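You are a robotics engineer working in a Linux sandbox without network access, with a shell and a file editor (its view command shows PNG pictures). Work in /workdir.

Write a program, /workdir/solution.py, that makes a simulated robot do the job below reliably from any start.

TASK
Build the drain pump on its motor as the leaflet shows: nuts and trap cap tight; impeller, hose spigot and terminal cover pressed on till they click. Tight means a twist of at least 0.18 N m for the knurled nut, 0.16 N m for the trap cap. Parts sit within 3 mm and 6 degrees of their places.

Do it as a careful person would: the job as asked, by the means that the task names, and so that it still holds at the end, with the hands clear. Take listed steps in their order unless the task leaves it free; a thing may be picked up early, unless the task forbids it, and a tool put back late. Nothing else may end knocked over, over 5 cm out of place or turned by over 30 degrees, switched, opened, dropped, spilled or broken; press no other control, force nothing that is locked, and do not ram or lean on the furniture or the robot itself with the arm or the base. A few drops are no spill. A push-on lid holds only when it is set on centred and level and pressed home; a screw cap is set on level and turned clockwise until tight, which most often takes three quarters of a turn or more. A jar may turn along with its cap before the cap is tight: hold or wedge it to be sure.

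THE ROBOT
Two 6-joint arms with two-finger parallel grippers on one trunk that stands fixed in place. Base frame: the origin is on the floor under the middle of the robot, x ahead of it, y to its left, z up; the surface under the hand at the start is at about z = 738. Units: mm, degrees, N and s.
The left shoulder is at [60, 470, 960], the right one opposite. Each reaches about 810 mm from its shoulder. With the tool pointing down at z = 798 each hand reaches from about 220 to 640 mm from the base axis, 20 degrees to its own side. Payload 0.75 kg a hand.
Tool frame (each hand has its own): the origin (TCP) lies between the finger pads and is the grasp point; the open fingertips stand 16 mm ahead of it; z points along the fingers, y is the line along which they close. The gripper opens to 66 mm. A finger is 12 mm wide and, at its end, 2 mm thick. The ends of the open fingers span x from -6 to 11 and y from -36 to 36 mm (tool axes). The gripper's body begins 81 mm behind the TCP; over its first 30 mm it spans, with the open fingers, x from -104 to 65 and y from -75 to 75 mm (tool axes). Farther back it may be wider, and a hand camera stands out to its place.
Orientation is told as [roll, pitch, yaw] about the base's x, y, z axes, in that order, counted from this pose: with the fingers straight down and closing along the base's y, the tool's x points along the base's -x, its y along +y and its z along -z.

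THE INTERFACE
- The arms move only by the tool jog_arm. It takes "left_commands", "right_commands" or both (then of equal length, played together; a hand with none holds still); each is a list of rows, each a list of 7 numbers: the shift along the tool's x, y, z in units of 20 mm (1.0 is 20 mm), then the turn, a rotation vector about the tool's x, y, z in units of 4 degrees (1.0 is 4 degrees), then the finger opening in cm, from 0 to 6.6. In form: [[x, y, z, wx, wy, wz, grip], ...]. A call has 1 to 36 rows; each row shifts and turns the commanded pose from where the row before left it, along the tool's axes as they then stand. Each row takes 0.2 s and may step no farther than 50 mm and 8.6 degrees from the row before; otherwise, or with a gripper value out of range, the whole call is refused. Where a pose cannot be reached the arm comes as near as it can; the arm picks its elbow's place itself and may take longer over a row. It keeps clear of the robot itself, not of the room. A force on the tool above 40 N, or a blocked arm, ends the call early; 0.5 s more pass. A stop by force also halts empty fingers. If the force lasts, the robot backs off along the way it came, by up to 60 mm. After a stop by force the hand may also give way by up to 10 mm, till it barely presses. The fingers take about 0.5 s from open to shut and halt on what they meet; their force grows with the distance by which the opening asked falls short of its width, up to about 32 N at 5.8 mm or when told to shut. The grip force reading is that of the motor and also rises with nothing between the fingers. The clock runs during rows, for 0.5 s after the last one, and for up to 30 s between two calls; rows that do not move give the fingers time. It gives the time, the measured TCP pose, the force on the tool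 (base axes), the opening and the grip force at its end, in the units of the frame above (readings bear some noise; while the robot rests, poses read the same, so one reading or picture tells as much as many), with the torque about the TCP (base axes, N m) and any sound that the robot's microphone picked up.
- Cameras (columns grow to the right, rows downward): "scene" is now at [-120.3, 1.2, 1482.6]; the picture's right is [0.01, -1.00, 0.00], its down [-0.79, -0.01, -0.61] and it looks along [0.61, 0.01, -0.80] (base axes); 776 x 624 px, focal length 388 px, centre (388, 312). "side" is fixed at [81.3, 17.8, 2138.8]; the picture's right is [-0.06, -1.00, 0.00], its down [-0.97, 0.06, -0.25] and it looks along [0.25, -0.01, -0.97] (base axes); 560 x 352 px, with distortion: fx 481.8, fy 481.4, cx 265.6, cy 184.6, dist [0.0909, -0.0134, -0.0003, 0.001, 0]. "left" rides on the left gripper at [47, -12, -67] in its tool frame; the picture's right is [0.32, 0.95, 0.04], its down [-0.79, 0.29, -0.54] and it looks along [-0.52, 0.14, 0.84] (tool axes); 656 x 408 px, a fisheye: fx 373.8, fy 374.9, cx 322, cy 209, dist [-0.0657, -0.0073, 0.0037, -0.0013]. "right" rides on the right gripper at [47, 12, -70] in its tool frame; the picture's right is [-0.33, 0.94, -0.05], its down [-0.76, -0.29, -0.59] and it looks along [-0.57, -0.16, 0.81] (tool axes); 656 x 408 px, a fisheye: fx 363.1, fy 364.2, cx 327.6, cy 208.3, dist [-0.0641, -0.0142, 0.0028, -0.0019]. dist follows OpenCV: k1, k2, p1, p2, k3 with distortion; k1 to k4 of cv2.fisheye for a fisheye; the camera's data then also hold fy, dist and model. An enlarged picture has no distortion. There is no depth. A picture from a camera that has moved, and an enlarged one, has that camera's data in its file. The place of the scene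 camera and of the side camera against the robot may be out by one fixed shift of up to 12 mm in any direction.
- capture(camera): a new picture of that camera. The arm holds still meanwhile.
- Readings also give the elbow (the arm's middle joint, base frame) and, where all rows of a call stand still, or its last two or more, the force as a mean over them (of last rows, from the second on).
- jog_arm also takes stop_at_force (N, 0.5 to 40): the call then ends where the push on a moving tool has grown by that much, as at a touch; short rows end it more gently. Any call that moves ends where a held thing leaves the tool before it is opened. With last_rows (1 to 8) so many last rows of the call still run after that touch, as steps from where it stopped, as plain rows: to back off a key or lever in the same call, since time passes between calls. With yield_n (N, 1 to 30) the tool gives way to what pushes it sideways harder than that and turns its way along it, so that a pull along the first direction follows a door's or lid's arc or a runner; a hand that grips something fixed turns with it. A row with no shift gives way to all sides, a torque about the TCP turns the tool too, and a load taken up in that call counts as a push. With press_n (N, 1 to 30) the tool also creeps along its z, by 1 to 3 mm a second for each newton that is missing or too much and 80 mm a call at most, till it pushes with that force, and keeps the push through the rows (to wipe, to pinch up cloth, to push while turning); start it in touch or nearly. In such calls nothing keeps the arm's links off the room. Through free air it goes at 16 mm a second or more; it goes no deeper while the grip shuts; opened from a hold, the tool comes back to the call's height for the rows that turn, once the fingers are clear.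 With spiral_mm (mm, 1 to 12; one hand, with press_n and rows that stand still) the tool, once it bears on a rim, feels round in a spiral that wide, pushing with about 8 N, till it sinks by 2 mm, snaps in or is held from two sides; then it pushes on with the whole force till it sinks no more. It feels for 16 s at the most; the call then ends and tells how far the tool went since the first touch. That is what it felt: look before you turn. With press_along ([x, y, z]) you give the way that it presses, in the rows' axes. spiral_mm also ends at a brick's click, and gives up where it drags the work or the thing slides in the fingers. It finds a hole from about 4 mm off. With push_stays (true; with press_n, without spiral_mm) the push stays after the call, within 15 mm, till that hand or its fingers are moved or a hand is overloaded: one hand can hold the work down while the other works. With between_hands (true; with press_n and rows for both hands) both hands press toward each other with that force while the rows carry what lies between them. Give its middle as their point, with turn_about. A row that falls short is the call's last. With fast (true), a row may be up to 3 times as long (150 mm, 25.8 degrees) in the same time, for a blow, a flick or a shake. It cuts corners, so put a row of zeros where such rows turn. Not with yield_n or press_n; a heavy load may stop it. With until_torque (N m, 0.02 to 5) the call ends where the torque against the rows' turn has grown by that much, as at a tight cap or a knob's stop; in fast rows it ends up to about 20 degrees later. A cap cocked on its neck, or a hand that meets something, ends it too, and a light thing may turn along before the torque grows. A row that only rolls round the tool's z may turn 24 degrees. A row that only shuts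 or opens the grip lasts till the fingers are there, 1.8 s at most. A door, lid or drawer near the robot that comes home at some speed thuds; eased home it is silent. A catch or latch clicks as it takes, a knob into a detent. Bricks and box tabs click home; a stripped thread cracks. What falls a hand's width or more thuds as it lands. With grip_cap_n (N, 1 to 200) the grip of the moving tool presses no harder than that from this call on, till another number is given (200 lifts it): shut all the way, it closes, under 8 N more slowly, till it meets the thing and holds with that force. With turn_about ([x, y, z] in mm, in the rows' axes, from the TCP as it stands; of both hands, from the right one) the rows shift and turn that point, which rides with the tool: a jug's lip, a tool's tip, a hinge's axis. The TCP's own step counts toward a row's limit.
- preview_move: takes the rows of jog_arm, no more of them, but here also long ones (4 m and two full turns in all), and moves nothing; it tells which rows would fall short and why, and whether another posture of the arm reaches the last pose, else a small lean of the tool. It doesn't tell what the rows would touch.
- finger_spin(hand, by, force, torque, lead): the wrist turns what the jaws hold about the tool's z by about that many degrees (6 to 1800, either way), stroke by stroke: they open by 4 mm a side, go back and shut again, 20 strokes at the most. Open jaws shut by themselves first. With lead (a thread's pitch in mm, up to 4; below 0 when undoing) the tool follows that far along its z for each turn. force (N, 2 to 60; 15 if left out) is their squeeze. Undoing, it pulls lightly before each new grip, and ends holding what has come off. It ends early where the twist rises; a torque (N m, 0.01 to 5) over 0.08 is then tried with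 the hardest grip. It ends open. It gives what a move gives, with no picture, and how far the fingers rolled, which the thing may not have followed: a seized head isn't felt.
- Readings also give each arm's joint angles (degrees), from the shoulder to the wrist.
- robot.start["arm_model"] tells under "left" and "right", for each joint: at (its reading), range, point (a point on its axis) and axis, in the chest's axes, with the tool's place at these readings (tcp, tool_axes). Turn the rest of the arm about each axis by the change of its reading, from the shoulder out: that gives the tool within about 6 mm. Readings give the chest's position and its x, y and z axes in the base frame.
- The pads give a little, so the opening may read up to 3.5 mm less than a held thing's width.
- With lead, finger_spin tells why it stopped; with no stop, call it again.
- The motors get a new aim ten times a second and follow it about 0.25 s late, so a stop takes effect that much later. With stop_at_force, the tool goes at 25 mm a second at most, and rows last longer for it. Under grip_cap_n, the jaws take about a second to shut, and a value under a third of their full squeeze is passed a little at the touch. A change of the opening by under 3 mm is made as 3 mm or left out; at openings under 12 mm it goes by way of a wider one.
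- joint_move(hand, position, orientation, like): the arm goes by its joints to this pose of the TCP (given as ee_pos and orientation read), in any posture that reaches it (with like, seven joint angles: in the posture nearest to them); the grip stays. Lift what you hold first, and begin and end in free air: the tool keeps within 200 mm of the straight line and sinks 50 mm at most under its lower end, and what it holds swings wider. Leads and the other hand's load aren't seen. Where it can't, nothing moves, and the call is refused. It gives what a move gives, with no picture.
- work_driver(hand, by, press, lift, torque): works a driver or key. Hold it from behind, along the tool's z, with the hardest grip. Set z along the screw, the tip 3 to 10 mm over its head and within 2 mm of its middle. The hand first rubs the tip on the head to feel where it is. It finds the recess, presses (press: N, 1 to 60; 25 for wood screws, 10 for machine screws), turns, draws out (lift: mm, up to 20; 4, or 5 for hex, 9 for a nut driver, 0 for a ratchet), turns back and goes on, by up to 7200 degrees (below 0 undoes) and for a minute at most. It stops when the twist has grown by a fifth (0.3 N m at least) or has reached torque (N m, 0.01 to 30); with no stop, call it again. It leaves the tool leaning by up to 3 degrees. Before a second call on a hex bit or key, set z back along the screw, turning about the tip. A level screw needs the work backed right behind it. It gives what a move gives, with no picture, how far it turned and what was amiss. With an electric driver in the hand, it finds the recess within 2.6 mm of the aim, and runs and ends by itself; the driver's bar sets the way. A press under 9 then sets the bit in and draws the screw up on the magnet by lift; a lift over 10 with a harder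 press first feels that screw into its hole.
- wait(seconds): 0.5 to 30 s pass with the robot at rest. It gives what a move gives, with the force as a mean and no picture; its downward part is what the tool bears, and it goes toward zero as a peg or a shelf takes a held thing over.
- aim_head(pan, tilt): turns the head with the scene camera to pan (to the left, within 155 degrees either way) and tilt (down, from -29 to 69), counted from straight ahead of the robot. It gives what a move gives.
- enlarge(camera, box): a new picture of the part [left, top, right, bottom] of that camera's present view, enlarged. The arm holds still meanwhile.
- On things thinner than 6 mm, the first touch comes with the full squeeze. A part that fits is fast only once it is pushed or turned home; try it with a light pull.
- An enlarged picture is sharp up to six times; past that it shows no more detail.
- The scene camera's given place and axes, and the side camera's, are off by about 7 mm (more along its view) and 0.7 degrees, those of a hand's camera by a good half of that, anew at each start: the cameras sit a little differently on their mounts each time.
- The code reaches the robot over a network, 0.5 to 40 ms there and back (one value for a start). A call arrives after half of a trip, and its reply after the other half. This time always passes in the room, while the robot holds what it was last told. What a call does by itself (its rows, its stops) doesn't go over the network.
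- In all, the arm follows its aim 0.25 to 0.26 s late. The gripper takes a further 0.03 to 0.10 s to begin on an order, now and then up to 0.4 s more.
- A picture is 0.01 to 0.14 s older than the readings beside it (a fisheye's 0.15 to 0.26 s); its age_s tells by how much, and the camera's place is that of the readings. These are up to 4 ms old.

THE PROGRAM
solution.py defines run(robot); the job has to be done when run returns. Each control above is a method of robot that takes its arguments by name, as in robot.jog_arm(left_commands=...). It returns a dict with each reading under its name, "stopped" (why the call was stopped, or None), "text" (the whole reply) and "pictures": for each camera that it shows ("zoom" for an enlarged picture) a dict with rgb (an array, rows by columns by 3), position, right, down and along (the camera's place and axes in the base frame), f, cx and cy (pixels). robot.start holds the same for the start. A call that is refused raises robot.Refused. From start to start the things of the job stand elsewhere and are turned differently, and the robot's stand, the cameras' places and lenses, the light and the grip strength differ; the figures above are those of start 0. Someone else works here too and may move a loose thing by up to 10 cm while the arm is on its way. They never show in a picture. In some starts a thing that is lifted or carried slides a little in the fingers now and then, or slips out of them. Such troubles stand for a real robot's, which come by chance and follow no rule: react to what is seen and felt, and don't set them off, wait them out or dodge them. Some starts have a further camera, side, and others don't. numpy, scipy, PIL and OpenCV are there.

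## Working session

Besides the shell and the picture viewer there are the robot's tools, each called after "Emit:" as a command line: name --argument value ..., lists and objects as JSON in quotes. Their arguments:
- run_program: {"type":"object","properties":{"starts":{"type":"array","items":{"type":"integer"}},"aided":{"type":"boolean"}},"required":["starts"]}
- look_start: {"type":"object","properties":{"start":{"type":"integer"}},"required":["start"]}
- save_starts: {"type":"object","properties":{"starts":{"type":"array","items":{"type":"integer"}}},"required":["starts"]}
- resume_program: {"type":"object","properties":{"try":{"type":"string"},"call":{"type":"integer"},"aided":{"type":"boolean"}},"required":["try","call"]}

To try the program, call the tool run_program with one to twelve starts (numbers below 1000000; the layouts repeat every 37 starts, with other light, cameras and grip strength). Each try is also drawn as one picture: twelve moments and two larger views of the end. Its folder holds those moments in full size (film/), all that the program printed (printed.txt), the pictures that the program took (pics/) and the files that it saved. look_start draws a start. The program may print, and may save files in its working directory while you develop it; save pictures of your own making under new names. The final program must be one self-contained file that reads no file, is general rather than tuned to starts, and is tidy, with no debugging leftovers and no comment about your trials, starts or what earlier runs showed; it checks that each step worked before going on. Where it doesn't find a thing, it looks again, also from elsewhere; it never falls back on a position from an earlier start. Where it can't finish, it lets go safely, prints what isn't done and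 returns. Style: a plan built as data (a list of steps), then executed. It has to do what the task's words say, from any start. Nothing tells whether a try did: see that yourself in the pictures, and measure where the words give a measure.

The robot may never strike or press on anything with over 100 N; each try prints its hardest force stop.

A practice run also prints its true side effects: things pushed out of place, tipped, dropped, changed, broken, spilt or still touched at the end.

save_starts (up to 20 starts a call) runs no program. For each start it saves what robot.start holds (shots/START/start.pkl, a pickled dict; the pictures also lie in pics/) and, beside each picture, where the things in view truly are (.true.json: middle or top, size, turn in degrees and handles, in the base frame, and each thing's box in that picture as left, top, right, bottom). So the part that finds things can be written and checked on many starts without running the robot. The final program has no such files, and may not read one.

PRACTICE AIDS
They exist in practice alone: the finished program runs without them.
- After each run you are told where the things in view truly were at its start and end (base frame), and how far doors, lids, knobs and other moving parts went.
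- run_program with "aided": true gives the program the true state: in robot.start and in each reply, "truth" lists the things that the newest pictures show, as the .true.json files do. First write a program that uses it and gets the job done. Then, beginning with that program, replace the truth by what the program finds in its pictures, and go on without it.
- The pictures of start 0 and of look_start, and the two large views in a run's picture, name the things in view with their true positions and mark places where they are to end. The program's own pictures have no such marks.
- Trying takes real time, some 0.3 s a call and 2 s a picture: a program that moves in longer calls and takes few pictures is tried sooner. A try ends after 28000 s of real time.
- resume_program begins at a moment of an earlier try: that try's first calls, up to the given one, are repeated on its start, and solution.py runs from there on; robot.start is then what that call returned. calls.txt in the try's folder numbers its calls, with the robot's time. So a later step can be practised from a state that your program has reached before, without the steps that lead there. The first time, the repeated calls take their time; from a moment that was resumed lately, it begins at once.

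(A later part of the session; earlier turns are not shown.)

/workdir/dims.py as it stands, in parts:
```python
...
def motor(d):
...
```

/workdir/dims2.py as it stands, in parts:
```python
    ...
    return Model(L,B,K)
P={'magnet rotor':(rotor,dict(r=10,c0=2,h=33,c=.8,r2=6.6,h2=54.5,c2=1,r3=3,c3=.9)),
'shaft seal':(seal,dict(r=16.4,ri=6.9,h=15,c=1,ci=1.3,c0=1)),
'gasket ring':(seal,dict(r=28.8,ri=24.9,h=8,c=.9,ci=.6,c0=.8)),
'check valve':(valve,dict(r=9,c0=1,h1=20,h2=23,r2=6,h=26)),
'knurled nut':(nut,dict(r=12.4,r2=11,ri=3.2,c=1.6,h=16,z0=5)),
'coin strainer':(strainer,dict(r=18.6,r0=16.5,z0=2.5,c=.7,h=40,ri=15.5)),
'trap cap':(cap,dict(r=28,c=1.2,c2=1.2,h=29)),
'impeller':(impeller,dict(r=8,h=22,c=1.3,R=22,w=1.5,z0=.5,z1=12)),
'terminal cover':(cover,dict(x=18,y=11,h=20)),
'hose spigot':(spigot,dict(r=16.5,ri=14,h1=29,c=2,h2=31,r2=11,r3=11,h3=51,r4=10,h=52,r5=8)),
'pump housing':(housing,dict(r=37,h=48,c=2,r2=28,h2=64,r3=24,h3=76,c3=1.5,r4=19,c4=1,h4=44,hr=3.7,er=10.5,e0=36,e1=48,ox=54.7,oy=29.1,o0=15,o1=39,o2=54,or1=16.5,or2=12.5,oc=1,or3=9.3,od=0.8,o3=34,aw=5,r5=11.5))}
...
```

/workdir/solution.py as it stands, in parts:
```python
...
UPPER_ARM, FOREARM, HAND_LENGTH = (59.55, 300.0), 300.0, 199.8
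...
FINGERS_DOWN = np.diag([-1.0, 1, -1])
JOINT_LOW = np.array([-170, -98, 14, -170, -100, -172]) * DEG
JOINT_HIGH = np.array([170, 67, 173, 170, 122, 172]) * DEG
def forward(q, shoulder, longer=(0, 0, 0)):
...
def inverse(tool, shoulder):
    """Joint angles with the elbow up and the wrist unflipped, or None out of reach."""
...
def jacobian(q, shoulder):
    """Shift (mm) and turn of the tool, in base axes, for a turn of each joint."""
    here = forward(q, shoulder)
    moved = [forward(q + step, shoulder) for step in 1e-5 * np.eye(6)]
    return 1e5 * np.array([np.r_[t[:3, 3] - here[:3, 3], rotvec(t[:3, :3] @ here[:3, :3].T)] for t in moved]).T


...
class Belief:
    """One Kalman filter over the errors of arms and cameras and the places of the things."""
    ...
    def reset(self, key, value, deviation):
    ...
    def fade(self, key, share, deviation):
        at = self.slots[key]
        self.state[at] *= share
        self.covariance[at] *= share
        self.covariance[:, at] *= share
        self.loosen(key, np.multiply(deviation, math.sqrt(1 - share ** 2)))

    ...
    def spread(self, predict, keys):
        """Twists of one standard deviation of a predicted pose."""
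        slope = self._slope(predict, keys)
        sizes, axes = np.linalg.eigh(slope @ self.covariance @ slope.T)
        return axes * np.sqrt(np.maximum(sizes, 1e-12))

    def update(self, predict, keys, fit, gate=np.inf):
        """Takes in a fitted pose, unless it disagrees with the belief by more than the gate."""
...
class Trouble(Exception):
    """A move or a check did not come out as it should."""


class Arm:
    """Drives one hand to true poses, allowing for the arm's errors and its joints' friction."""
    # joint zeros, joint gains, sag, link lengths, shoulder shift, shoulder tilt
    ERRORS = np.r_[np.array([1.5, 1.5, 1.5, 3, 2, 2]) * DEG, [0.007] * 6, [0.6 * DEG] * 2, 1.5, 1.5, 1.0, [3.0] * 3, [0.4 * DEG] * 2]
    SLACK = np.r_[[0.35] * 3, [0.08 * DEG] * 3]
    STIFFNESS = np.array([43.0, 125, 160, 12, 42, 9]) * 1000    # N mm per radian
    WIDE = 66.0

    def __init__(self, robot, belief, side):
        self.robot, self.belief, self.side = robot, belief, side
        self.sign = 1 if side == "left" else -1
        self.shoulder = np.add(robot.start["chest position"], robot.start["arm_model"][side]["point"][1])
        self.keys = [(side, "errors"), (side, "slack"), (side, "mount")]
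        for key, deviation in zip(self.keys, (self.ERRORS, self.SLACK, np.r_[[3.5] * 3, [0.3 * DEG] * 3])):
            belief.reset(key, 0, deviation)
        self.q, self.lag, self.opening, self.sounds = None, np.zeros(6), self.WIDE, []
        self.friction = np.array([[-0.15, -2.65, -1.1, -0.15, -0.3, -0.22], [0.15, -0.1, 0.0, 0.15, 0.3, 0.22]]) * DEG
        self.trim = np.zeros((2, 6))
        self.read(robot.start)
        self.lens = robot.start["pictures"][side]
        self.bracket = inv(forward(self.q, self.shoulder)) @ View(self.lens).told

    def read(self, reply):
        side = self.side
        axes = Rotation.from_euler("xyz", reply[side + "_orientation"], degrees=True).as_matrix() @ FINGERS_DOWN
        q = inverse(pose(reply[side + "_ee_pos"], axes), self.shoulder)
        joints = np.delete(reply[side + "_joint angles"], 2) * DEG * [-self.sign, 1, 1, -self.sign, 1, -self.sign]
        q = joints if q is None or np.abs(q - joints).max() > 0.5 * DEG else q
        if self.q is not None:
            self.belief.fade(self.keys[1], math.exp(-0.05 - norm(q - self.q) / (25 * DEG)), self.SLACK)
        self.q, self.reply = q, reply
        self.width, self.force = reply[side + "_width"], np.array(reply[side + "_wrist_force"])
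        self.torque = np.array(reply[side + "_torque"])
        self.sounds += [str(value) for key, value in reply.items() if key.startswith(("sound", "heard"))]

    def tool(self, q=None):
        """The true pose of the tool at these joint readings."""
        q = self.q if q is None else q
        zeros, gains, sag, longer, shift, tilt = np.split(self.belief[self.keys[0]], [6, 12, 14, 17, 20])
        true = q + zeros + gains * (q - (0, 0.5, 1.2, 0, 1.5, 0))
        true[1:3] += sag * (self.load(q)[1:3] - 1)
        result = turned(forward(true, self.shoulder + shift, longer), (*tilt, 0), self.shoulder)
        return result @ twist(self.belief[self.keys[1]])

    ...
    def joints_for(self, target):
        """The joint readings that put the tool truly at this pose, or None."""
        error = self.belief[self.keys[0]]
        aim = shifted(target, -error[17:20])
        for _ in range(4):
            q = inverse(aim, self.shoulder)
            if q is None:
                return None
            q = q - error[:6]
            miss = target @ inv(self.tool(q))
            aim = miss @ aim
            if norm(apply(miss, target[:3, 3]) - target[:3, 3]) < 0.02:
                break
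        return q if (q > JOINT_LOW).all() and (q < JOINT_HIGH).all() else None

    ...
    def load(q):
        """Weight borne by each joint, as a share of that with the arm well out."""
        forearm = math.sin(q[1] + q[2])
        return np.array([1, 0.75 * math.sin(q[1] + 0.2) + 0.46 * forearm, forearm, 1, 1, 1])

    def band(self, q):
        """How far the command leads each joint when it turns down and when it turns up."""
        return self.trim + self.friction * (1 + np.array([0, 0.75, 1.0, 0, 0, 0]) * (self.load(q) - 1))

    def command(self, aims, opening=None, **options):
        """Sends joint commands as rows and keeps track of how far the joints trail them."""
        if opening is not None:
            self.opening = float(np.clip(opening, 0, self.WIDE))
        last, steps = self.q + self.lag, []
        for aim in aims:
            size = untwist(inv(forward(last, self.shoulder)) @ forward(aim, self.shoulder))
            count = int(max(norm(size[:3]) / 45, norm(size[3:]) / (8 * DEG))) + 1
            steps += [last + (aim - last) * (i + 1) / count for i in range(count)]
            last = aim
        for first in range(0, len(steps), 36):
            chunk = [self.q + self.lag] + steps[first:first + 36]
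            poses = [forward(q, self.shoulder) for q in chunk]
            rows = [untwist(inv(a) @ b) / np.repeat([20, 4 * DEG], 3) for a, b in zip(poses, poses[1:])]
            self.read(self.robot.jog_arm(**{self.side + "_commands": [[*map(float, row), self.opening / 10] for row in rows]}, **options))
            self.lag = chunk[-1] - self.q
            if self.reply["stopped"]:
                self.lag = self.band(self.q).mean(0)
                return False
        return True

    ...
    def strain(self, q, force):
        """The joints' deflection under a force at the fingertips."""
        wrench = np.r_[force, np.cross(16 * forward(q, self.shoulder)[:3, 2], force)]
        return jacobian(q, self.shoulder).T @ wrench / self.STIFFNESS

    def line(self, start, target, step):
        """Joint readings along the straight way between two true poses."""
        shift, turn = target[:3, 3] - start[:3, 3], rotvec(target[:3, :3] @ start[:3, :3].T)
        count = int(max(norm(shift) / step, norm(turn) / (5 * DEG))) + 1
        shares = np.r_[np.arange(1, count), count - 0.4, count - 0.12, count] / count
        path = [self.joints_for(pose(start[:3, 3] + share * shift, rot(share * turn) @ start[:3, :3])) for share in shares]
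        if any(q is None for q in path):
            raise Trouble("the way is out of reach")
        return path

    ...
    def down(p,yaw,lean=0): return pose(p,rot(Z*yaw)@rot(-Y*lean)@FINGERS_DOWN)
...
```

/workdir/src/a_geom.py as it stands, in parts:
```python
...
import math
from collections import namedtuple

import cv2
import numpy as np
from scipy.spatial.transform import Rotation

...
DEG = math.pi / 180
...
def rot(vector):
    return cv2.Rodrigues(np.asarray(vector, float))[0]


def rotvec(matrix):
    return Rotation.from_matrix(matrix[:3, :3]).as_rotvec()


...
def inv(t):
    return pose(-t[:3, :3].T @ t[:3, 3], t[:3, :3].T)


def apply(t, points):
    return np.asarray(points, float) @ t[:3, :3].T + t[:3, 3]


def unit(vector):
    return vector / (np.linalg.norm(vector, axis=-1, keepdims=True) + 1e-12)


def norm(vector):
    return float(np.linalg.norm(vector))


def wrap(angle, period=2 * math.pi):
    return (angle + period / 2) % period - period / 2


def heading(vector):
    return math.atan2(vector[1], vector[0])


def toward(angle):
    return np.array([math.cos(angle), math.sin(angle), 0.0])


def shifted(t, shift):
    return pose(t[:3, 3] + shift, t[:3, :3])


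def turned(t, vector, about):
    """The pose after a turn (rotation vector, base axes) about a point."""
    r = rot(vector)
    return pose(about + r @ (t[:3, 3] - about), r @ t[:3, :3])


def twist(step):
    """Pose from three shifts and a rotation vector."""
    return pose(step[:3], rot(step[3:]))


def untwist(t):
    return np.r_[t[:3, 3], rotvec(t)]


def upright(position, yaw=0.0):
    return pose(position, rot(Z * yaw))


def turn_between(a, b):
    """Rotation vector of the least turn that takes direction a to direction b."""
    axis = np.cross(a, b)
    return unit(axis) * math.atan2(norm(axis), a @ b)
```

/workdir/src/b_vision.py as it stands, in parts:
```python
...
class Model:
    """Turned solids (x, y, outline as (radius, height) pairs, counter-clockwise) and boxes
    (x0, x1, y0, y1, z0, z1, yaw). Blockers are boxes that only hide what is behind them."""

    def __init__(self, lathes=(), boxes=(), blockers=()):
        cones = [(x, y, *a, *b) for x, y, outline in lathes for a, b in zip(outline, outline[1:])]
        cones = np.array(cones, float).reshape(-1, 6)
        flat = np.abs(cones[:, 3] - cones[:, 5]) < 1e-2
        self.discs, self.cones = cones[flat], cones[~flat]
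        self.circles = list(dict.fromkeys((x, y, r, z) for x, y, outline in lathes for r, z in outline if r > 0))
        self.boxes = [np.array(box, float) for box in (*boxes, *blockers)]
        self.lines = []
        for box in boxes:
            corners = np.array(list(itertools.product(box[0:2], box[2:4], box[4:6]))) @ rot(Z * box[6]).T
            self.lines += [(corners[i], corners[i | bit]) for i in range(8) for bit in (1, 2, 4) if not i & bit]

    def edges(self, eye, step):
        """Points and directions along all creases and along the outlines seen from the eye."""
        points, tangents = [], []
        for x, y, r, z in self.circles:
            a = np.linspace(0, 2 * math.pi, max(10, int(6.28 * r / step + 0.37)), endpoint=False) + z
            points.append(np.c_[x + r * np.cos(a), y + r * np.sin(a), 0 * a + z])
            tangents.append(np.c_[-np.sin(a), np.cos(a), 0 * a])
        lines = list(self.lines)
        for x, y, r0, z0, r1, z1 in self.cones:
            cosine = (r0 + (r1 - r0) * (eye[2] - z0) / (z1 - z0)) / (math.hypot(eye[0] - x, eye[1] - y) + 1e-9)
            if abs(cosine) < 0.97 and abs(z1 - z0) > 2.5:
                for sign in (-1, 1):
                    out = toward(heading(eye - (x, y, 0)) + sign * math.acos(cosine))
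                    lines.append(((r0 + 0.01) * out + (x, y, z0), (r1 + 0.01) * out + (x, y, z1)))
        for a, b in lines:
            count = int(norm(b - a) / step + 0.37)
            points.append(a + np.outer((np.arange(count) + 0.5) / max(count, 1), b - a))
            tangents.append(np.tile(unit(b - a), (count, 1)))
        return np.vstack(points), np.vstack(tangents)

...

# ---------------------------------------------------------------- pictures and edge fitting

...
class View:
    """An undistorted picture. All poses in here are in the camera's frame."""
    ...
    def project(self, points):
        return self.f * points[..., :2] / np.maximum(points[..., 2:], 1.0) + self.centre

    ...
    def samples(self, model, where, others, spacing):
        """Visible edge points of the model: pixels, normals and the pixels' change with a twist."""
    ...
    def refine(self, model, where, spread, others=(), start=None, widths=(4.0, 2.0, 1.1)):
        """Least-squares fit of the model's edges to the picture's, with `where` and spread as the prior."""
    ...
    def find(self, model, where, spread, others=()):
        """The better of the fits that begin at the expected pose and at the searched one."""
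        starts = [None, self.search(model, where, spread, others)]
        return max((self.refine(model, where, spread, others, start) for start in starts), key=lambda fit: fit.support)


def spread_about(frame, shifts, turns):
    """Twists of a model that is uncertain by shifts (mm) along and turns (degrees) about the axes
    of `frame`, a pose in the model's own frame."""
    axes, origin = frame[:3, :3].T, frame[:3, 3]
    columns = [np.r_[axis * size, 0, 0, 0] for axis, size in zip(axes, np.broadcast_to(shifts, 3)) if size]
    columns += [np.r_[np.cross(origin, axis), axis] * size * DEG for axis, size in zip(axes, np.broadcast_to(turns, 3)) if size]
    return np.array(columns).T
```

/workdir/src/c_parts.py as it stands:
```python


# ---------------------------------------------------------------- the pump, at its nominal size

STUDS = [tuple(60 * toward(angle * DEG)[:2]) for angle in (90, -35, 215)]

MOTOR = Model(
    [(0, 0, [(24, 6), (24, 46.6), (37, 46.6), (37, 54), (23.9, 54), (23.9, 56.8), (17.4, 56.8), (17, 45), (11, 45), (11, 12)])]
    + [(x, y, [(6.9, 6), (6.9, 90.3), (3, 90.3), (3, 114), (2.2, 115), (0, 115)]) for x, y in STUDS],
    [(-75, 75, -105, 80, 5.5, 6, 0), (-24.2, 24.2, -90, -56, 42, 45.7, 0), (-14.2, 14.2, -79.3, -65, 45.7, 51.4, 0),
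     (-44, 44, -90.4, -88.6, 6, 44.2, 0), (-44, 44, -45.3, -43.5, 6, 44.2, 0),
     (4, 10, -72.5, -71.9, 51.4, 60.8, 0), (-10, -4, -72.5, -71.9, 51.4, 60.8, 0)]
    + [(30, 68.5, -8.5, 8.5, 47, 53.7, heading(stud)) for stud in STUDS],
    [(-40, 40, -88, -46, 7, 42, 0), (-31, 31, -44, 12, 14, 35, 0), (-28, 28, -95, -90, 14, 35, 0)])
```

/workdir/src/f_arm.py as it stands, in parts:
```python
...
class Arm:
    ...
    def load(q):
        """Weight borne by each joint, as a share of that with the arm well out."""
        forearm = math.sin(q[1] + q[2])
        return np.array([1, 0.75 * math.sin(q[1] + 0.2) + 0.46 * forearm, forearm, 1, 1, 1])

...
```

```bash
cd /workdir
cat > t5.py <<'E'
import json,glob,numpy as np
for s in range(20):
    T={}
    for f in glob.glob(f'shots/{s}/pics/*.true.json'):
        t=json.load(open(f)); t=t if isinstance(t,list) else t['things']
        for x in t: T[(x['name'],tuple(x['centre']))]=x
    o=[]
    for (n,c),x in T.items():
        d=[np.hypot(c[0]-60,c[1]-y) for y in(470,-470)]
        if n=='pump motor': m=f"{c[:2]} L{d[0]:.0f} R{d[1]:.0f} s{x['size'][1]/185:.2f}"
        elif min(d)>590 and n!='leaflet': o.append(f"{n.split()[-1]}:{min(d):.0f}")
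        elif min(d)<230: o.append(f"near {n.split()[-1]}:{min(d):.0f}")
    print(s,m,len(T),o)
E
python t5.py; grep -n "jog_arm" -m3 runs/012_start0/calls.txt | cut -c1-200; ls -l --time-style=full-iso runs/012_start0 | head
```

```text
0 (507.0, -54.0) L689 R611 s1.02 15 ['housing:641']
1 (409.0, -9.0) L593 R578 s0.96 16 ['impeller:672']
2 (366.0, -43.0) L597 R525 s1.08 15 ['strainer:621', 'near spigot:226']
3 (430.0, -120.0) L696 R509 s1.06 16 ['impeller:595', 'near nut:208']
4 (415.0, 23.0) L571 R608 s0.98 16 ['near impeller:195', 'nut:625', 'mount:618']
5 (405.0, 19.0) L568 R598 s1.03 15 ['strainer:665', 'cover:621']
6 (382.0, 10.0) L562 R578 s0.98 15 ['rotor:594', 'strainer:622']
7 (490.0, 81.0) L580 R699 s0.99 15 ['near cap:202', 'cover:600']
8 (454.0, -77.0) L674 R556 s0.94 16 ['mount:653']
9 (426.0, -41.0) L629 R564 s0.94 15 []
10 (493.0, 59.0) L597 R684 s1.03 15 ['spigot:595']
11 (497.0, 7.0) L637 R647 s1.06 15 []
12 (407.0, -17.0) L598 R571 s0.93 16 ['rotor:630', 'strainer:678', 'impeller:645', 'nut:660']
13 (469.0, 41.0) L593 R655 s1.05 15 ['seal:634', 'housing:598', 'cap:668']
14 (420.0, -35.0) L620 R565 s1.01 16 ['near seal:207', 'ring:602', 'spigot:664']
15 (496.0, 18.0) L628 R654 s1.00 15 ['nut:661', 'cap:653']
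16 (550.0, 45.0) L649 R711 s0.92 15 ['seal:616', 'housing:652', 'spigot:703', 'cover:612']
17 (297.0, 35.0) L495 R558 s1.03 15 ['valve:596', 'near nut:186', 'cover:594']
18 (431.0, -33.0) L625 R573 s0.94 15 ['seal:702', 'nut:605']
19 (560.0, 68.0) L642 R734 s0.94 15 ['housing:620']
1:1 1.8 s jog_arm
2:2 3.9 s jog_arm
3:3 6.0 s jog_arm
total 1356
-rw-r--r-- 1 agent agent    2093 1970-01-01 00:00:00.000000000 +0000 calls.txt
drwxr-xr-x 2 agent agent    4096 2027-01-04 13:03:51.012153730 +0000 film
-rw-r--r-- 1 agent agent 1338726 1970-01-01 00:00:00.000000000 +0000 film.png
-rw-r--r-- 1 agent agent    2374 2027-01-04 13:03:44.501354849 +0000 log.txt
drwxr-xr-x 2 agent agent    4096 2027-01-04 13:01:50.548388914 +0000 pics
-rw-r--r-- 1 agent agent       0 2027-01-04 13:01:50.504305052 +0000 printed.txt
-rw-r--r-- 1 agent agent   28839 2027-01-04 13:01:50.236006460 +0000 solution.py
```

```bash
cd /workdir && python - <<'E'
s=open('src/b_vision.py').read()
s=s.replace('''Blockers are boxes that only hide what is behind them."""

    def __init__(self, lathes=(), boxes=(), blockers=()):''','''Blockers are boxes that only hide, lines are bare edges."""

    def __init__(self, lathes=(), boxes=(), blockers=(), lines=()):''')
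s=s.replace("        self.lines = []\n","        self.lines = [(np.array(a, float), np.array(b, float)) for a, b in lines]\n")
s=s.replace('''
    def edges(self, eye, step):''','''        cloud = [self.edges(np.array([0, 0, 1e4]), 5.0)[0]]
        for x, y, r0, z0, r1, z1 in self.cones:
            for share in np.linspace(0, 1, int(abs(z1 - z0) / 9) + 2)[1:-1]:
                ring = np.linspace(0, 2 * math.pi, int(r0) + 3, endpoint=False)
                cloud.append([(r0 + share * (r1 - r0)) * toward(a) + (x, y, z0 + share * (z1 - z0)) for a in ring])
        self.cloud = np.vstack(cloud)
        self.height, self.radius = self.cloud[:, 2].max(), np.hypot(*self.cloud[:, :2].T).max()

    def edges(self, eye, step):''')
open('src/b_vision.py','w').write(s)
s=open('src/a_geom.py').read()
s=s.replace("from collections import namedtuple\n","from collections import namedtuple\n")
open('src/a_geom.py','w').write(s)
s=open('src/c_parts.py').read()
s=s.replace('''
MOTOR = Model(''','''OUTLET = tuple(62 * toward(28 * DEG)[:2])


def turned_part(*outline):
    return Model([(0, 0, outline)])


MOTOR = Model(''')
s+='''HOUSING = Model(
    [(0, 0, [(29.5, 0), (37, 0), (37, 46), (35, 48), (28, 48), (28, 64), (24, 64), (24, 75), (23, 76), (20.4, 76),
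             (18.9, 74.5), (18.9, 42.4), (11.6, 42.4), (11.6, 40), (29.5, 40), (29.5, 0)]),
     (*OUTLET, [(0, 16), (16.6, 16), (16.6, 38), (13, 38), (13, 52.5), (12, 53.6), (10.6, 53.6), (9.4, 52.4), (9.4, 34), (0, 34)])]
    + [(x, y, [(3.7, 36), (10.6, 36), (10.6, 48), (3.7, 48), (3.7, 36)]) for x, y in STUDS],
    [(33, 54, -4.9, 4.9, 36.4, 47.6, heading(stud)) for stud in STUDS],
    [(33, 50, -8, 8, 18, 36, heading(OUTLET))])
ROTOR = turned_part((0, 0), (8, 0), (9.9, 2), (9.9, 32.3), (9.2, 33), (6.5, 33), (6.5, 53.9), (5.3, 55.1), (3, 55.1),
                    (3, 63.3), (2.2, 64.2), (0, 64.2))
SEAL = turned_part((6.9, 0), (15.4, 0), (16.4, 1), (16.4, 14), (15.4, 15), (8.15, 15), (6.9, 13.75), (6.9, 0))
IMPELLER = Model([(0, 0, [(0, 0), (8, 0), (8, 20.5), (6.5, 22), (0, 22)])],
                 [(7, 22, -1.45, 1.45, 0.1, 11.8, k * 90 * DEG) for k in range(4)])
GASKET = turned_part((24.85, 0), (28, 0), (28.75, 0.8), (28.75, 7.4), (28.15, 8), (25.6, 8), (24.85, 7.2), (24.85, 0))
NUT = turned_part((3.25, 0), (7, 0), (7, 5.2), (12.45, 5.2), (12.45, 14.95), (11.4, 16), (3.25, 16), (3.25, 0))
VALVE = turned_part((0, 0), (8, 0), (8.95, 1), (8.95, 20), (8.95, 22.5), (6, 26), (0, 26))
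SPIGOT = turned_part((14.5, 0), (16.5, 0), (16.5, 29), (14.4, 31), (11.1, 31), (11.1, 51), (10, 52), (7.8, 52), (7.8, 27),
                     (13.4, 27), (13.4, 1.2), (14.5, 0))
STRAINER = turned_part((0, 0), (16.5, 0), (18.55, 1.6), (18.55, 39.4), (17.95, 40), (15.45, 40), (15.45, 3), (0, 3))
CAP = turned_part((0, 26), (24.5, 26), (24.5, 0), (27.95, 0), (27.95, 27.9), (26.95, 29), (0, 29))
COVER = Model([], [(-18, 18, -11, 11, 0, 20, 0)])
BLOCK = Model([(0, 0, [(11, 20.02), (11, -0.02)])], [(-30, 30, -30, 30, 0, 20, 0)])

# pinch, waist: (height, width) at which the part is held to fit it and to carry it; squeeze in N;
# period: the turn in degrees after which it fits again, 0 for any turn
Kind = namedtuple("Kind", "name model pinch waist squeeze period")
KINDS = {kind.name: kind for kind in [
    Kind("motor", MOTOR, None, None, 0, 360),
    Kind("rotor block", BLOCK, None, None, 0, 90),
    Kind("magnet rotor", ROTOR, (50, 13), (28, 20), 20, 0),
    Kind("shaft seal", SEAL, (14, 33), (11, 33), 8, 0),
    Kind("impeller", IMPELLER, (19.5, 16), (20, 16), 30, 0),
    Kind("gasket ring", GASKET, (8, 57.5), (9, 57.5), 2, 0),
    Kind("housing", HOUSING, (72, 48), (73, 48), 30, 360),
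    Kind("knurled nut", NUT, (11.5, 25), (11.5, 25), 25, 0),
    Kind("check valve", VALVE, (22, 18), (16, 18), 12, 0),
    Kind("hose spigot", SPIGOT, (40, 22), (21, 33), 30, 0),
    Kind("coin strainer", STRAINER, (36, 37), (28, 37), 12, 0),
    Kind("trap cap", CAP, (16, 56), (16, 56), 25, 0),
    Kind("terminal cover", COVER, (14, 22), (12, 22), 25, 180),
]}


def finger_edges(width):
    """The edges of both fingers that stand out in a hand camera's picture, in the tool's frame."""
    edges = [((-1.27, -0.07, 16), (-15.71, 3.96, -24)), ((8.61, 3.52, 14), (14.25, 15.76, -14)), ((8.21, -0.07, 16), (-1.27, -0.07, 16))]
    return Model(lines=[[(x, side * (width / 2 + y), z) for x, y, z in edge] for edge in edges for side in (-1, 1)])


def hand_room(points, opening):
    """How near a hand comes to any of these points of its tool frame; negative where it meets them."""
    x, y, z = points[:, 0], np.abs(points[:, 1]), points[:, 2]
    back = np.clip(16 - z, 0, None)
    solids = [(x - 8.5 - 0.2 * back, -1.5 - 0.36 * back - x, y - opening / 2 - np.minimum(2.5 + 0.44 * back, 36), z - 16),
              (x - 62, 25 - x, y - 28, z + 62), (x - 65, -104 - x, y - 75, z + 81, -150 - z), (np.abs(x) - 50, y - 45, z + 150, -240 - z)]
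    room = 200.0
    for gaps in solids:
        gaps = np.array(gaps)
        room = (np.linalg.norm(np.maximum(gaps, 0), axis=0) + np.minimum(gaps.max(0), 0)).min(initial=room)
    return room


HAND_CORNERS = np.array([*itertools.product((65, -104), (-75, 75), (-81, -150)), *itertools.product((62,), (-28, 28), (-62,))])
PINCH = np.array([0.0, 0.0, 10.0])
'''
open('src/c_parts.py','w').write(s)
E
cat > src/f_arm.py <<'E'


# ---------------------------------------------------------------- one arm

class Trouble(Exception):
    """A move or a check did not come out as it should."""


class Arm:
    """Drives one hand to true poses, allowing for the arm's errors and its joints' friction."""
    # joint zeros, joint gains, sag, link lengths, shoulder shift, shoulder tilt
    ERRORS = np.r_[np.array([1.5, 1.5, 1.5, 3, 2, 2]) * DEG, [0.007] * 6, [0.6 * DEG] * 2, 1.5, 1.5, 1.5, [3.0] * 3, [0.4 * DEG] * 2]
    SLACK = np.r_[[0.35] * 3, [0.08 * DEG] * 3]
    STIFFNESS = np.array([43.0, 125, 160, 12, 42, 9]) * 1000    # N mm per radian
    FRICTION = np.array([[-0.15, -2.65, -1.1, -0.15, -0.3, -0.22], [0.15, -0.1, 0.0, 0.15, 0.3, 0.22]]) * DEG
    WIDE = 66.0

    def __init__(self, robot, belief, side):
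        self.robot, self.belief, self.side = robot, belief, side
        self.sign = 1 if side == "left" else -1
        self.shoulder = np.add(robot.start["chest position"], robot.start["arm_model"][side]["point"][1])
        self.keys = [(side, "errors"), (side, "slack"), (side, "mount")]
        for key, deviation in zip(self.keys, (self.ERRORS, self.SLACK, np.r_[[3.5] * 3, [0.3 * DEG] * 3])):
            belief.reset(key, 0, deviation)
        self.q, self.opening, self.sounds, self.trim = None, self.WIDE, "", np.zeros((2, 6))
        self.read(robot.start)
        self.lag = self.band(self.q).mean(0)
        self.lens = robot.start["pictures"][side]
        self.bracket = inv(forward(self.q, self.shoulder)) @ View(self.lens).told

    def read(self, reply):
        side = self.side
        axes = Rotation.from_euler("xyz", reply[side + "_orientation"], degrees=True).as_matrix() @ FINGERS_DOWN
        q = inverse(pose(reply[side + "_ee_pos"], axes), self.shoulder)
        joints = np.delete(reply[side + "_joint angles"], 2) * DEG * [-self.sign, 1, 1, -self.sign, 1, -self.sign]
        q = joints if q is None or np.abs(q - joints).max() > 0.5 * DEG else q
        if self.q is not None:
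            self.belief.fade(self.keys[1], math.exp(-0.05 - norm(q - self.q) / (25 * DEG)), self.SLACK)
        self.q, self.reply, self.width = q, reply, reply[side + "_width"]
        self.sounds += " ".join(str(value) for key, value in reply.items() if key.startswith(("sound", "heard")))

    def pose(self, q=None):
        """The true pose of the tool at these joint readings."""
        q = self.q if q is None else q
        zeros, gains, sag, longer, shift, tilt = np.split(self.belief[self.keys[0]], [6, 12, 14, 17, 20])
        true = q + zeros + gains * (q - (0, 0.5, 1.2, 0, 1.5, 0))
        true[1:3] += sag * (self.load(q)[1:3] - 1)
        result = turned(forward(true, self.shoulder + shift, longer), (*tilt, 0), self.shoulder)
        return result @ twist(self.belief[self.keys[1]])

    def mount(self):
        return self.bracket @ twist(self.belief[self.keys[2]])

    def camera(self):
        return self.pose() @ self.mount()

    def joints_for(self, target):
        """The joint readings that put the tool truly at this pose, or None."""
        error = self.belief[self.keys[0]]
        aim = shifted(target, -error[17:20])
        for _ in range(4):
            q = inverse(aim, self.shoulder)
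            if q is None:
                return None
            q = q - error[:6]
            miss = target @ inv(self.pose(q))
            aim = miss @ aim
            if norm(apply(miss, target[:3, 3]) - target[:3, 3]) < 0.02:
                break
        return q if (q > JOINT_LOW).all() and (q < JOINT_HIGH).all() else None

    def raised(self, tool, height):
        """This pose at no less than that height, drawn in if it would be out of reach."""
        tool = shifted(tool, Z * max(0.0, height - tool[2, 3]))
        wrist = tool[:3, 3] - HAND_LENGTH * tool[:3, 2] - self.shoulder
        return shifted(tool, -toward(heading(wrist)) * max(0.0, norm(wrist[:2]) - math.sqrt(596 ** 2 - wrist[2] ** 2)))

    @staticmethod
    def load(q):
        """Weight borne by each joint, as a share of that with the arm well out."""
        forearm = math.sin(q[1] + q[2])
        return np.array([1, 0.75 * math.sin(q[1] + 0.2) + 0.46 * forearm, forearm, 1, 1, 1])

    def band(self, q):
        """How far the command leads each joint when it turns down and when it turns up."""
        return self.trim + self.FRICTION * (1 + np.array([0, 0.75, 1.0, 0, 0, 0]) * (self.load(q) - 1))

    def strain(self, q, force):
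        """The joints' deflection under a force at the fingertips."""
        wrench = np.r_[force, np.cross(16 * self.pose(q)[:3, 2], force)]
        return jacobian(q + self.belief[self.keys[0]][:6], self.shoulder).T @ wrench / self.STIFFNESS

    def call(self, rows, **options):
        self.read(self.robot.jog_arm(**{self.side + "_commands": [[*map(float, row), self.opening / 10] for row in rows]}, **options))

    def grip(self, opening, squeeze=200):
        self.opening = float(np.clip(opening, 0, self.WIDE))
        aim = self.q + self.lag
        self.call(np.zeros((2, 6)), grip_cap_n=squeeze)
        self.lag = aim - self.q

    def command(self, aims):
        """Sends joint commands as rows and keeps track of how far the joints trail them."""
        last, steps = self.q + self.lag, []
        for aim in aims:
            size = untwist(inv(forward(last, self.shoulder)) @ forward(aim, self.shoulder))
            count = int(max(norm(size[:3]) / 44, norm(size[3:]) / (7.8 * DEG), np.abs(aim - last).max() / (12 * DEG))) + 1
            steps += [last + (aim - last) * (i + 1) / count for i in range(count)]
            last = aim
        for first in range(0, len(steps), 36):
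            chunk = [self.q + self.lag] + steps[first:first + 36]
            poses = [forward(q, self.shoulder) for q in chunk]
            self.call([untwist(inv(a) @ b) / np.repeat([20, 4 * DEG], 3) for a, b in zip(poses, poses[1:])])
            self.lag = chunk[-1] - self.q
            if self.reply["stopped"]:
                self.lag = self.band(self.q).mean(0)
                raise Trouble(f"the {self.side} arm was stopped: {self.reply['stopped']}")

    def follow(self, path, push=None):
        """Leads the joints along a path of readings; push (N) builds up along it."""
        aims, at, lead = [], self.q, np.clip(self.lag, *self.band(self.q))
        for i, q in enumerate(path):
            low, high = self.band(q)
            moving = np.abs(q - at) > 0.05 * DEG
            lead = np.where(moving, np.where(q > at, high, low), lead)
            at = np.where(moving, q, at)
            aims.append(q + lead)
            if push is not None:
                strain = self.strain(q, np.broadcast_to(push, (len(path), 3))[i])
                aims[-1] = q + strain + np.where(moving, lead, np.clip(lead + 2 * strain, low, high))
        self.command(aims)

    def line(self, start, target, step=40.0):
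        """Joint readings along the straight way between two true poses."""
        shift, turn = target[:3, 3] - start[:3, 3], rotvec(target[:3, :3] @ start[:3, :3].T)
        count = int(max(norm(shift) / step, norm(turn) / (7 * DEG))) + 1
        path = [self.joints_for(pose(start[:3, 3] + share * shift, rot(share * turn) @ start[:3, :3]))
                for share in np.arange(1, count + 1) / count]
        if any(q is None for q in path):
            raise Trouble("the way is out of reach")
        return path

    def move(self, target, step=15.0, push=None):
        self.follow(self.line(self.pose(), target, step), push)

    def lift(self, by, step=10.0):
        self.move(self.raised(self.pose(), self.pose()[2, 3] + by), step)

    def relax(self):
        """Takes the push out of the joints without moving them."""
        slack = self.q + self.band(self.q).mean(0)
        self.command([(self.q + self.lag + slack) / 2, slack])

    def settle(self, target, within, point=PINCH):
        """Backs off upward and comes in again until a point of the tool rests over its place.
        The joints stick and slip, so every approach ends a little differently."""
        back = np.array([-0.35, -0.7, -0.9, 1.0, 1.6, -1.2]) * DEG
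        q = self.line(target, target)[0]
        for attempt in range(9):
            miss = apply(self.pose(), point) - apply(target, point)
            if norm(miss * (1, 1, 0.35)) < within * (1 + 0.12 * attempt) and norm(rotvec(inv(target) @ self.pose())) < 1.2 * within * DEG:
                break
            self.follow([q + back * share for share in (1, 1, 0.6, 0.3, 0.1, 0)])
            gap = np.clip(q - self.q, -DEG, DEG)
            self.trim[(back < 0) * 1, range(6)] += gap * np.where(np.abs(gap) > 0.25 * np.abs(back), 0.7, 0.35)
            self.trim = np.clip(self.trim, -1.2 * np.abs(back), 1.2 * np.abs(back))
        log("  settle", attempt, miss)  # dev

    def look(self, point, half_angle):
        """An enlarged picture round a point, with the fingers masked out."""
        x, y, z = apply(inv(self.camera()), point)
        bent = math.atan2(math.hypot(x, y), z) / max(math.hypot(x, y), 1e-6) * self.lens["f"]
        rows, columns = self.lens["rgb"].shape[:2]
        half = half_angle * DEG * self.lens["f"]
        u, v = np.clip(self.lens["cx"] + bent * x, half, columns - half), np.clip(self.lens["cy"] + bent * y, 20, rows - 20)
        box = [int(u - half), int(v - 20), int(u + half), int(v + 20)]
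        view = View(self.robot.enlarge(camera=self.side, box=box)["pictures"]["zoom"])
        outlines = [[(8.8, -0.5, 16.6), (-1.9, -0.5, 16.6), (8.8, 3.2, 16.6), (-28, 7, -56), (18, 22, -26), (10, 7, -50), (0, 30, -50)],
                    [(19, 7, -22), (22, 40, -20), (26, 7, -36), (28, 40, -36), (0, 7, -56), (0, 60, -50)]]
        for side, outline in itertools.product((-1, 1), outlines):
            corners = apply(inv(self.mount()), [(x, side * (self.width / 2 + y), z) for x, y, z in outline])
            cv2.fillConvexPoly(view.free, cv2.convexHull(view.project(corners).clip(-9000, 9000).astype(np.int32)), 0)
        return view
E
cat > src/g_world.py <<'E'


# ---------------------------------------------------------------- the things on the bench

class Thing:
    """A part that rides on the table, on a hand or on another part."""

    def __init__(self, kind, bench):
        self.kind, self.bench, self.parent, self.anchor = kind, bench, None, None

    @property
    def keys(self):
        return [self] + self.parent.keys

    def put(self, parent, where, shifts, turns):
        """Notes a new pose, unsure by so many mm and degrees in the parent's axes."""
        self.parent, self.anchor = parent, inv(parent.pose()) @ where
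        self.bench.belief.reset(self, 0, np.zeros(6))
        self.loosen(shifts, turns)

    def loosen(self, shifts, turns):
        self.bench.belief.loosen(self, np.r_[np.broadcast_to(shifts, 3), np.broadcast_to(turns, 3) * DEG])

    def pose(self):
        step = self.bench.belief[self]
        return self.parent.pose() @ pose(self.anchor[:3, 3] + step[:3], rot(step[3:]) @ self.anchor[:3, :3])

    def middle(self):
        return apply(self.pose(), Z * self.kind.model.height * self.bench.scale / 2)

    def cloud(self, where=None):
        return apply(self.pose() if where is None else where, self.kind.model.cloud * self.bench.scale)


class Bench:
    """The table and all that is known to stand on it."""
    keys = ["bench"]

    def __init__(self, belief):
        self.belief, self.things, self.clutter = belief, [], np.zeros((0, 3))
        belief.reset("bench", [1.0, 738.0], [0.05, 7.0])

    @property
    def scale(self):
        return self.belief["bench"][0]

    @property
    def top(self):
        return self.belief["bench"][1]

    def pose(self):
        return pose(Z * self.top)

    def nominal(self, where):
        return pose(where[:3, 3] / self.scale, where[:3, :3])

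    def rest(self, thing, where, shift, turn):
        thing.put(self, where, (shift, shift, 0.15), (0.1, 0.1, turn))

    def obstacles(self, *but):
        """Points on everything that a hand has to keep clear of."""
        stand = [(181, y, z) for y in range(-650, 651, 10) for z in (780, 805, 835)]
        return np.vstack([stand, self.clutter] + [thing.cloud() for thing in self.things if thing not in but])

    def see(self, eye, view, thing, least=0.33):
        """Fits a thing's model to a picture and learns from it; False if it is not there."""
        def predict():
            return self.nominal(inv(eye.camera()) @ thing.pose())

        keys, camera, model = list(dict.fromkeys(eye.keys + thing.keys + self.keys)), inv(eye.camera()), thing.kind.model
        sight = unit(apply(camera, thing.middle()))
        others = [(other.kind.model, self.nominal(camera @ other.pose())) for other in self.things if other is not thing
                  and norm(np.cross(sight, apply(camera, other.middle()))) < model.radius + other.kind.model.radius + 35]
        before = predict()  # dev
        fit = view.find(model, predict(), 1.3 * self.belief.spread(predict, keys), others)
        fit = view.refine(model, fit.pose, spread_about(pose(Z * model.height / 2), 2.0, 1.5), others, widths=(2.0, 1.1))
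        seen = fit.support > least and fit.count > 25 and self.belief.update(predict, keys, fit, 45)
        show(view, thing, fit, others, seen, before)  # dev
        return seen
E
cat > src/h_plan.py <<'E'


# ---------------------------------------------------------------- choosing holds and ways

Hold = namedtuple("Hold", "arm lean yaw grip")
YAWS = range(0, 360, 15)
CARRY_LEANS = (0, 15, 28, 40, 52, 70, 90, 110, 128, 140, 160, 180, -40, -90, -140)


class Planner:
    def __init__(self, bench, arms):
        self.bench, self.arms = bench, arms

    def grasp(self, hold):
        """The tool's pose in the frame of the part that it holds."""
        axes = rot(Z * hold.yaw * DEG) @ rot(-Y * hold.lean * DEG) @ FINGERS_DOWN
        return pose(Z * ((hold.grip[0] - 6) * self.bench.scale + 6), axes) @ pose(-PINCH - X * 2.0 * (hold.lean != 0))

    def width(self, kind, hold):
        return self.bench.scale * (36 if kind.model is COVER and hold.yaw % 180 else hold.grip[1])

    def effort(self, arm, tool, opening, obstacles):
        """How awkward this pose is for the arm; infinite where it is out of reach or blocked."""
        wrist = tool[:3, 3] - HAND_LENGTH * tool[:3, 2] - arm.shoulder
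        span = max(norm(wrist), norm(wrist + 30 * Z))
        q = inverse(tool, arm.shoulder) if tool[2, 2] < -0.5 and abs(tool[2, 1]) < 0.55 and span < 594 else None
        if q is None or (q < JOINT_LOW + 8 * DEG).any() or (q > JOINT_HIGH - 8 * DEG).any() or q[4] < 20 * DEG or abs(q[3]) > 110 * DEG:
            return math.inf
        room = min(hand_room(apply(inv(tool), obstacles), opening), apply(tool, HAND_CORNERS)[:, 2].min() - self.bench.top)
        if room < 1.5:
            return math.inf
        return 30 / room + max(0, span - 560) / 25 + (q[5] / 2) ** 4 + 3 * (1 + tool[2, 2]) + 6 * abs(tool[2, 1]) + 0.3 / q[4]

    def holds(self, kind, where, grip, leans, obstacles, yaws=None):
        """All ways of holding a part at this pose, with their efforts."""
        obstacles = obstacles[np.hypot(*(obstacles - where[:3, 3])[:, :2].T) < 260]
        yaws = yaws or (YAWS[::6] if kind.model is COVER else YAWS)
        options = {}
        for arm, lean, yaw in itertools.product([arm for arm in self.arms if norm((where[:3, 3] - arm.shoulder)[:2]) < 790], leans, yaws):
            hold = Hold(arm, lean, yaw, grip)
            effort = self.effort(arm, where @ self.grasp(hold), min(self.width(kind, hold) + 8, Arm.WIDE), obstacles)
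            if effort < math.inf:
                options[hold] = effort
        return options

    @staticmethod
    def matches(first, second, period=0):
        """(effort, hold, hold) for the best way of going from each first hold to a second one."""
        def key(hold):
            return hold.arm, hold.lean, hold.yaw % period if period else 0

        best = {key(hold): hold for hold in sorted(second, key=second.get, reverse=True)}
        return [(effort + second[best[key(hold)]], hold, best[key(hold)]) for hold, effort in first.items() if key(hold) in best]

    def spots(self, thing, obstacles):
        """Free places on the table, spread over the reach of both arms."""
        grid = np.array(list(itertools.product(range(250, 600, 12), range(-500, 501, 12))), float)
        room = cKDTree(obstacles[:, :2]).query(grid)[0] - max(thing.kind.model.radius, 22) * self.bench.scale
        for other in self.bench.things:
            if other is not thing:
                outline = cv2.convexHull(other.cloud()[:, :2].astype(np.float32))
                near = np.flatnonzero(np.hypot(*(grid - other.middle()[:2]).T) < other.kind.model.radius)
                room[[i for i in near if cv2.pointPolygonTest(outline, tuple(grid[i]), False) > 0]] = 0
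        merit = np.minimum(room, 60) - 0.03 * np.hypot(*(grid - thing.middle()[:2]).T)
        far = [np.hypot(*(grid - arm.shoulder[:2]).T) for arm in self.arms]
        found = {}
        for (own, other), (near, reach) in itertools.product((far, far[::-1]), [(560, 560), (560, 650), (560, 700), (650, 650), (470, 2000)]):
            fits = np.flatnonzero((own < near) & (own > 330) & (other < reach) & (room > 14))
            if len(fits):
                found[fits[merit[fits].argmax()]] = True
        return grid[list(found)]

    def resting(self, thing, spot, axes):
        where = pose((*spot, 0), axes) @ pose(-Z * thing.kind.model.height / 2)
        return shifted(where, Z * (self.bench.top - thing.cloud(where)[:, 2].min()))

    def first_hop(self, thing, remaining, keep_out=None):
        """The first of the fewest moves over the table after which the part stands well.
        remaining(pose) is the effort left from such a pose. Gives the hold, and the pose and hold to set it down."""
        kind, obstacles = thing.kind, self.bench.obstacles(thing)
        picks = self.holds(kind, thing.pose(), kind.waist, CARRY_LEANS, obstacles)
        spots = self.spots(thing, obstacles if keep_out is None else np.vstack([obstacles, keep_out]))
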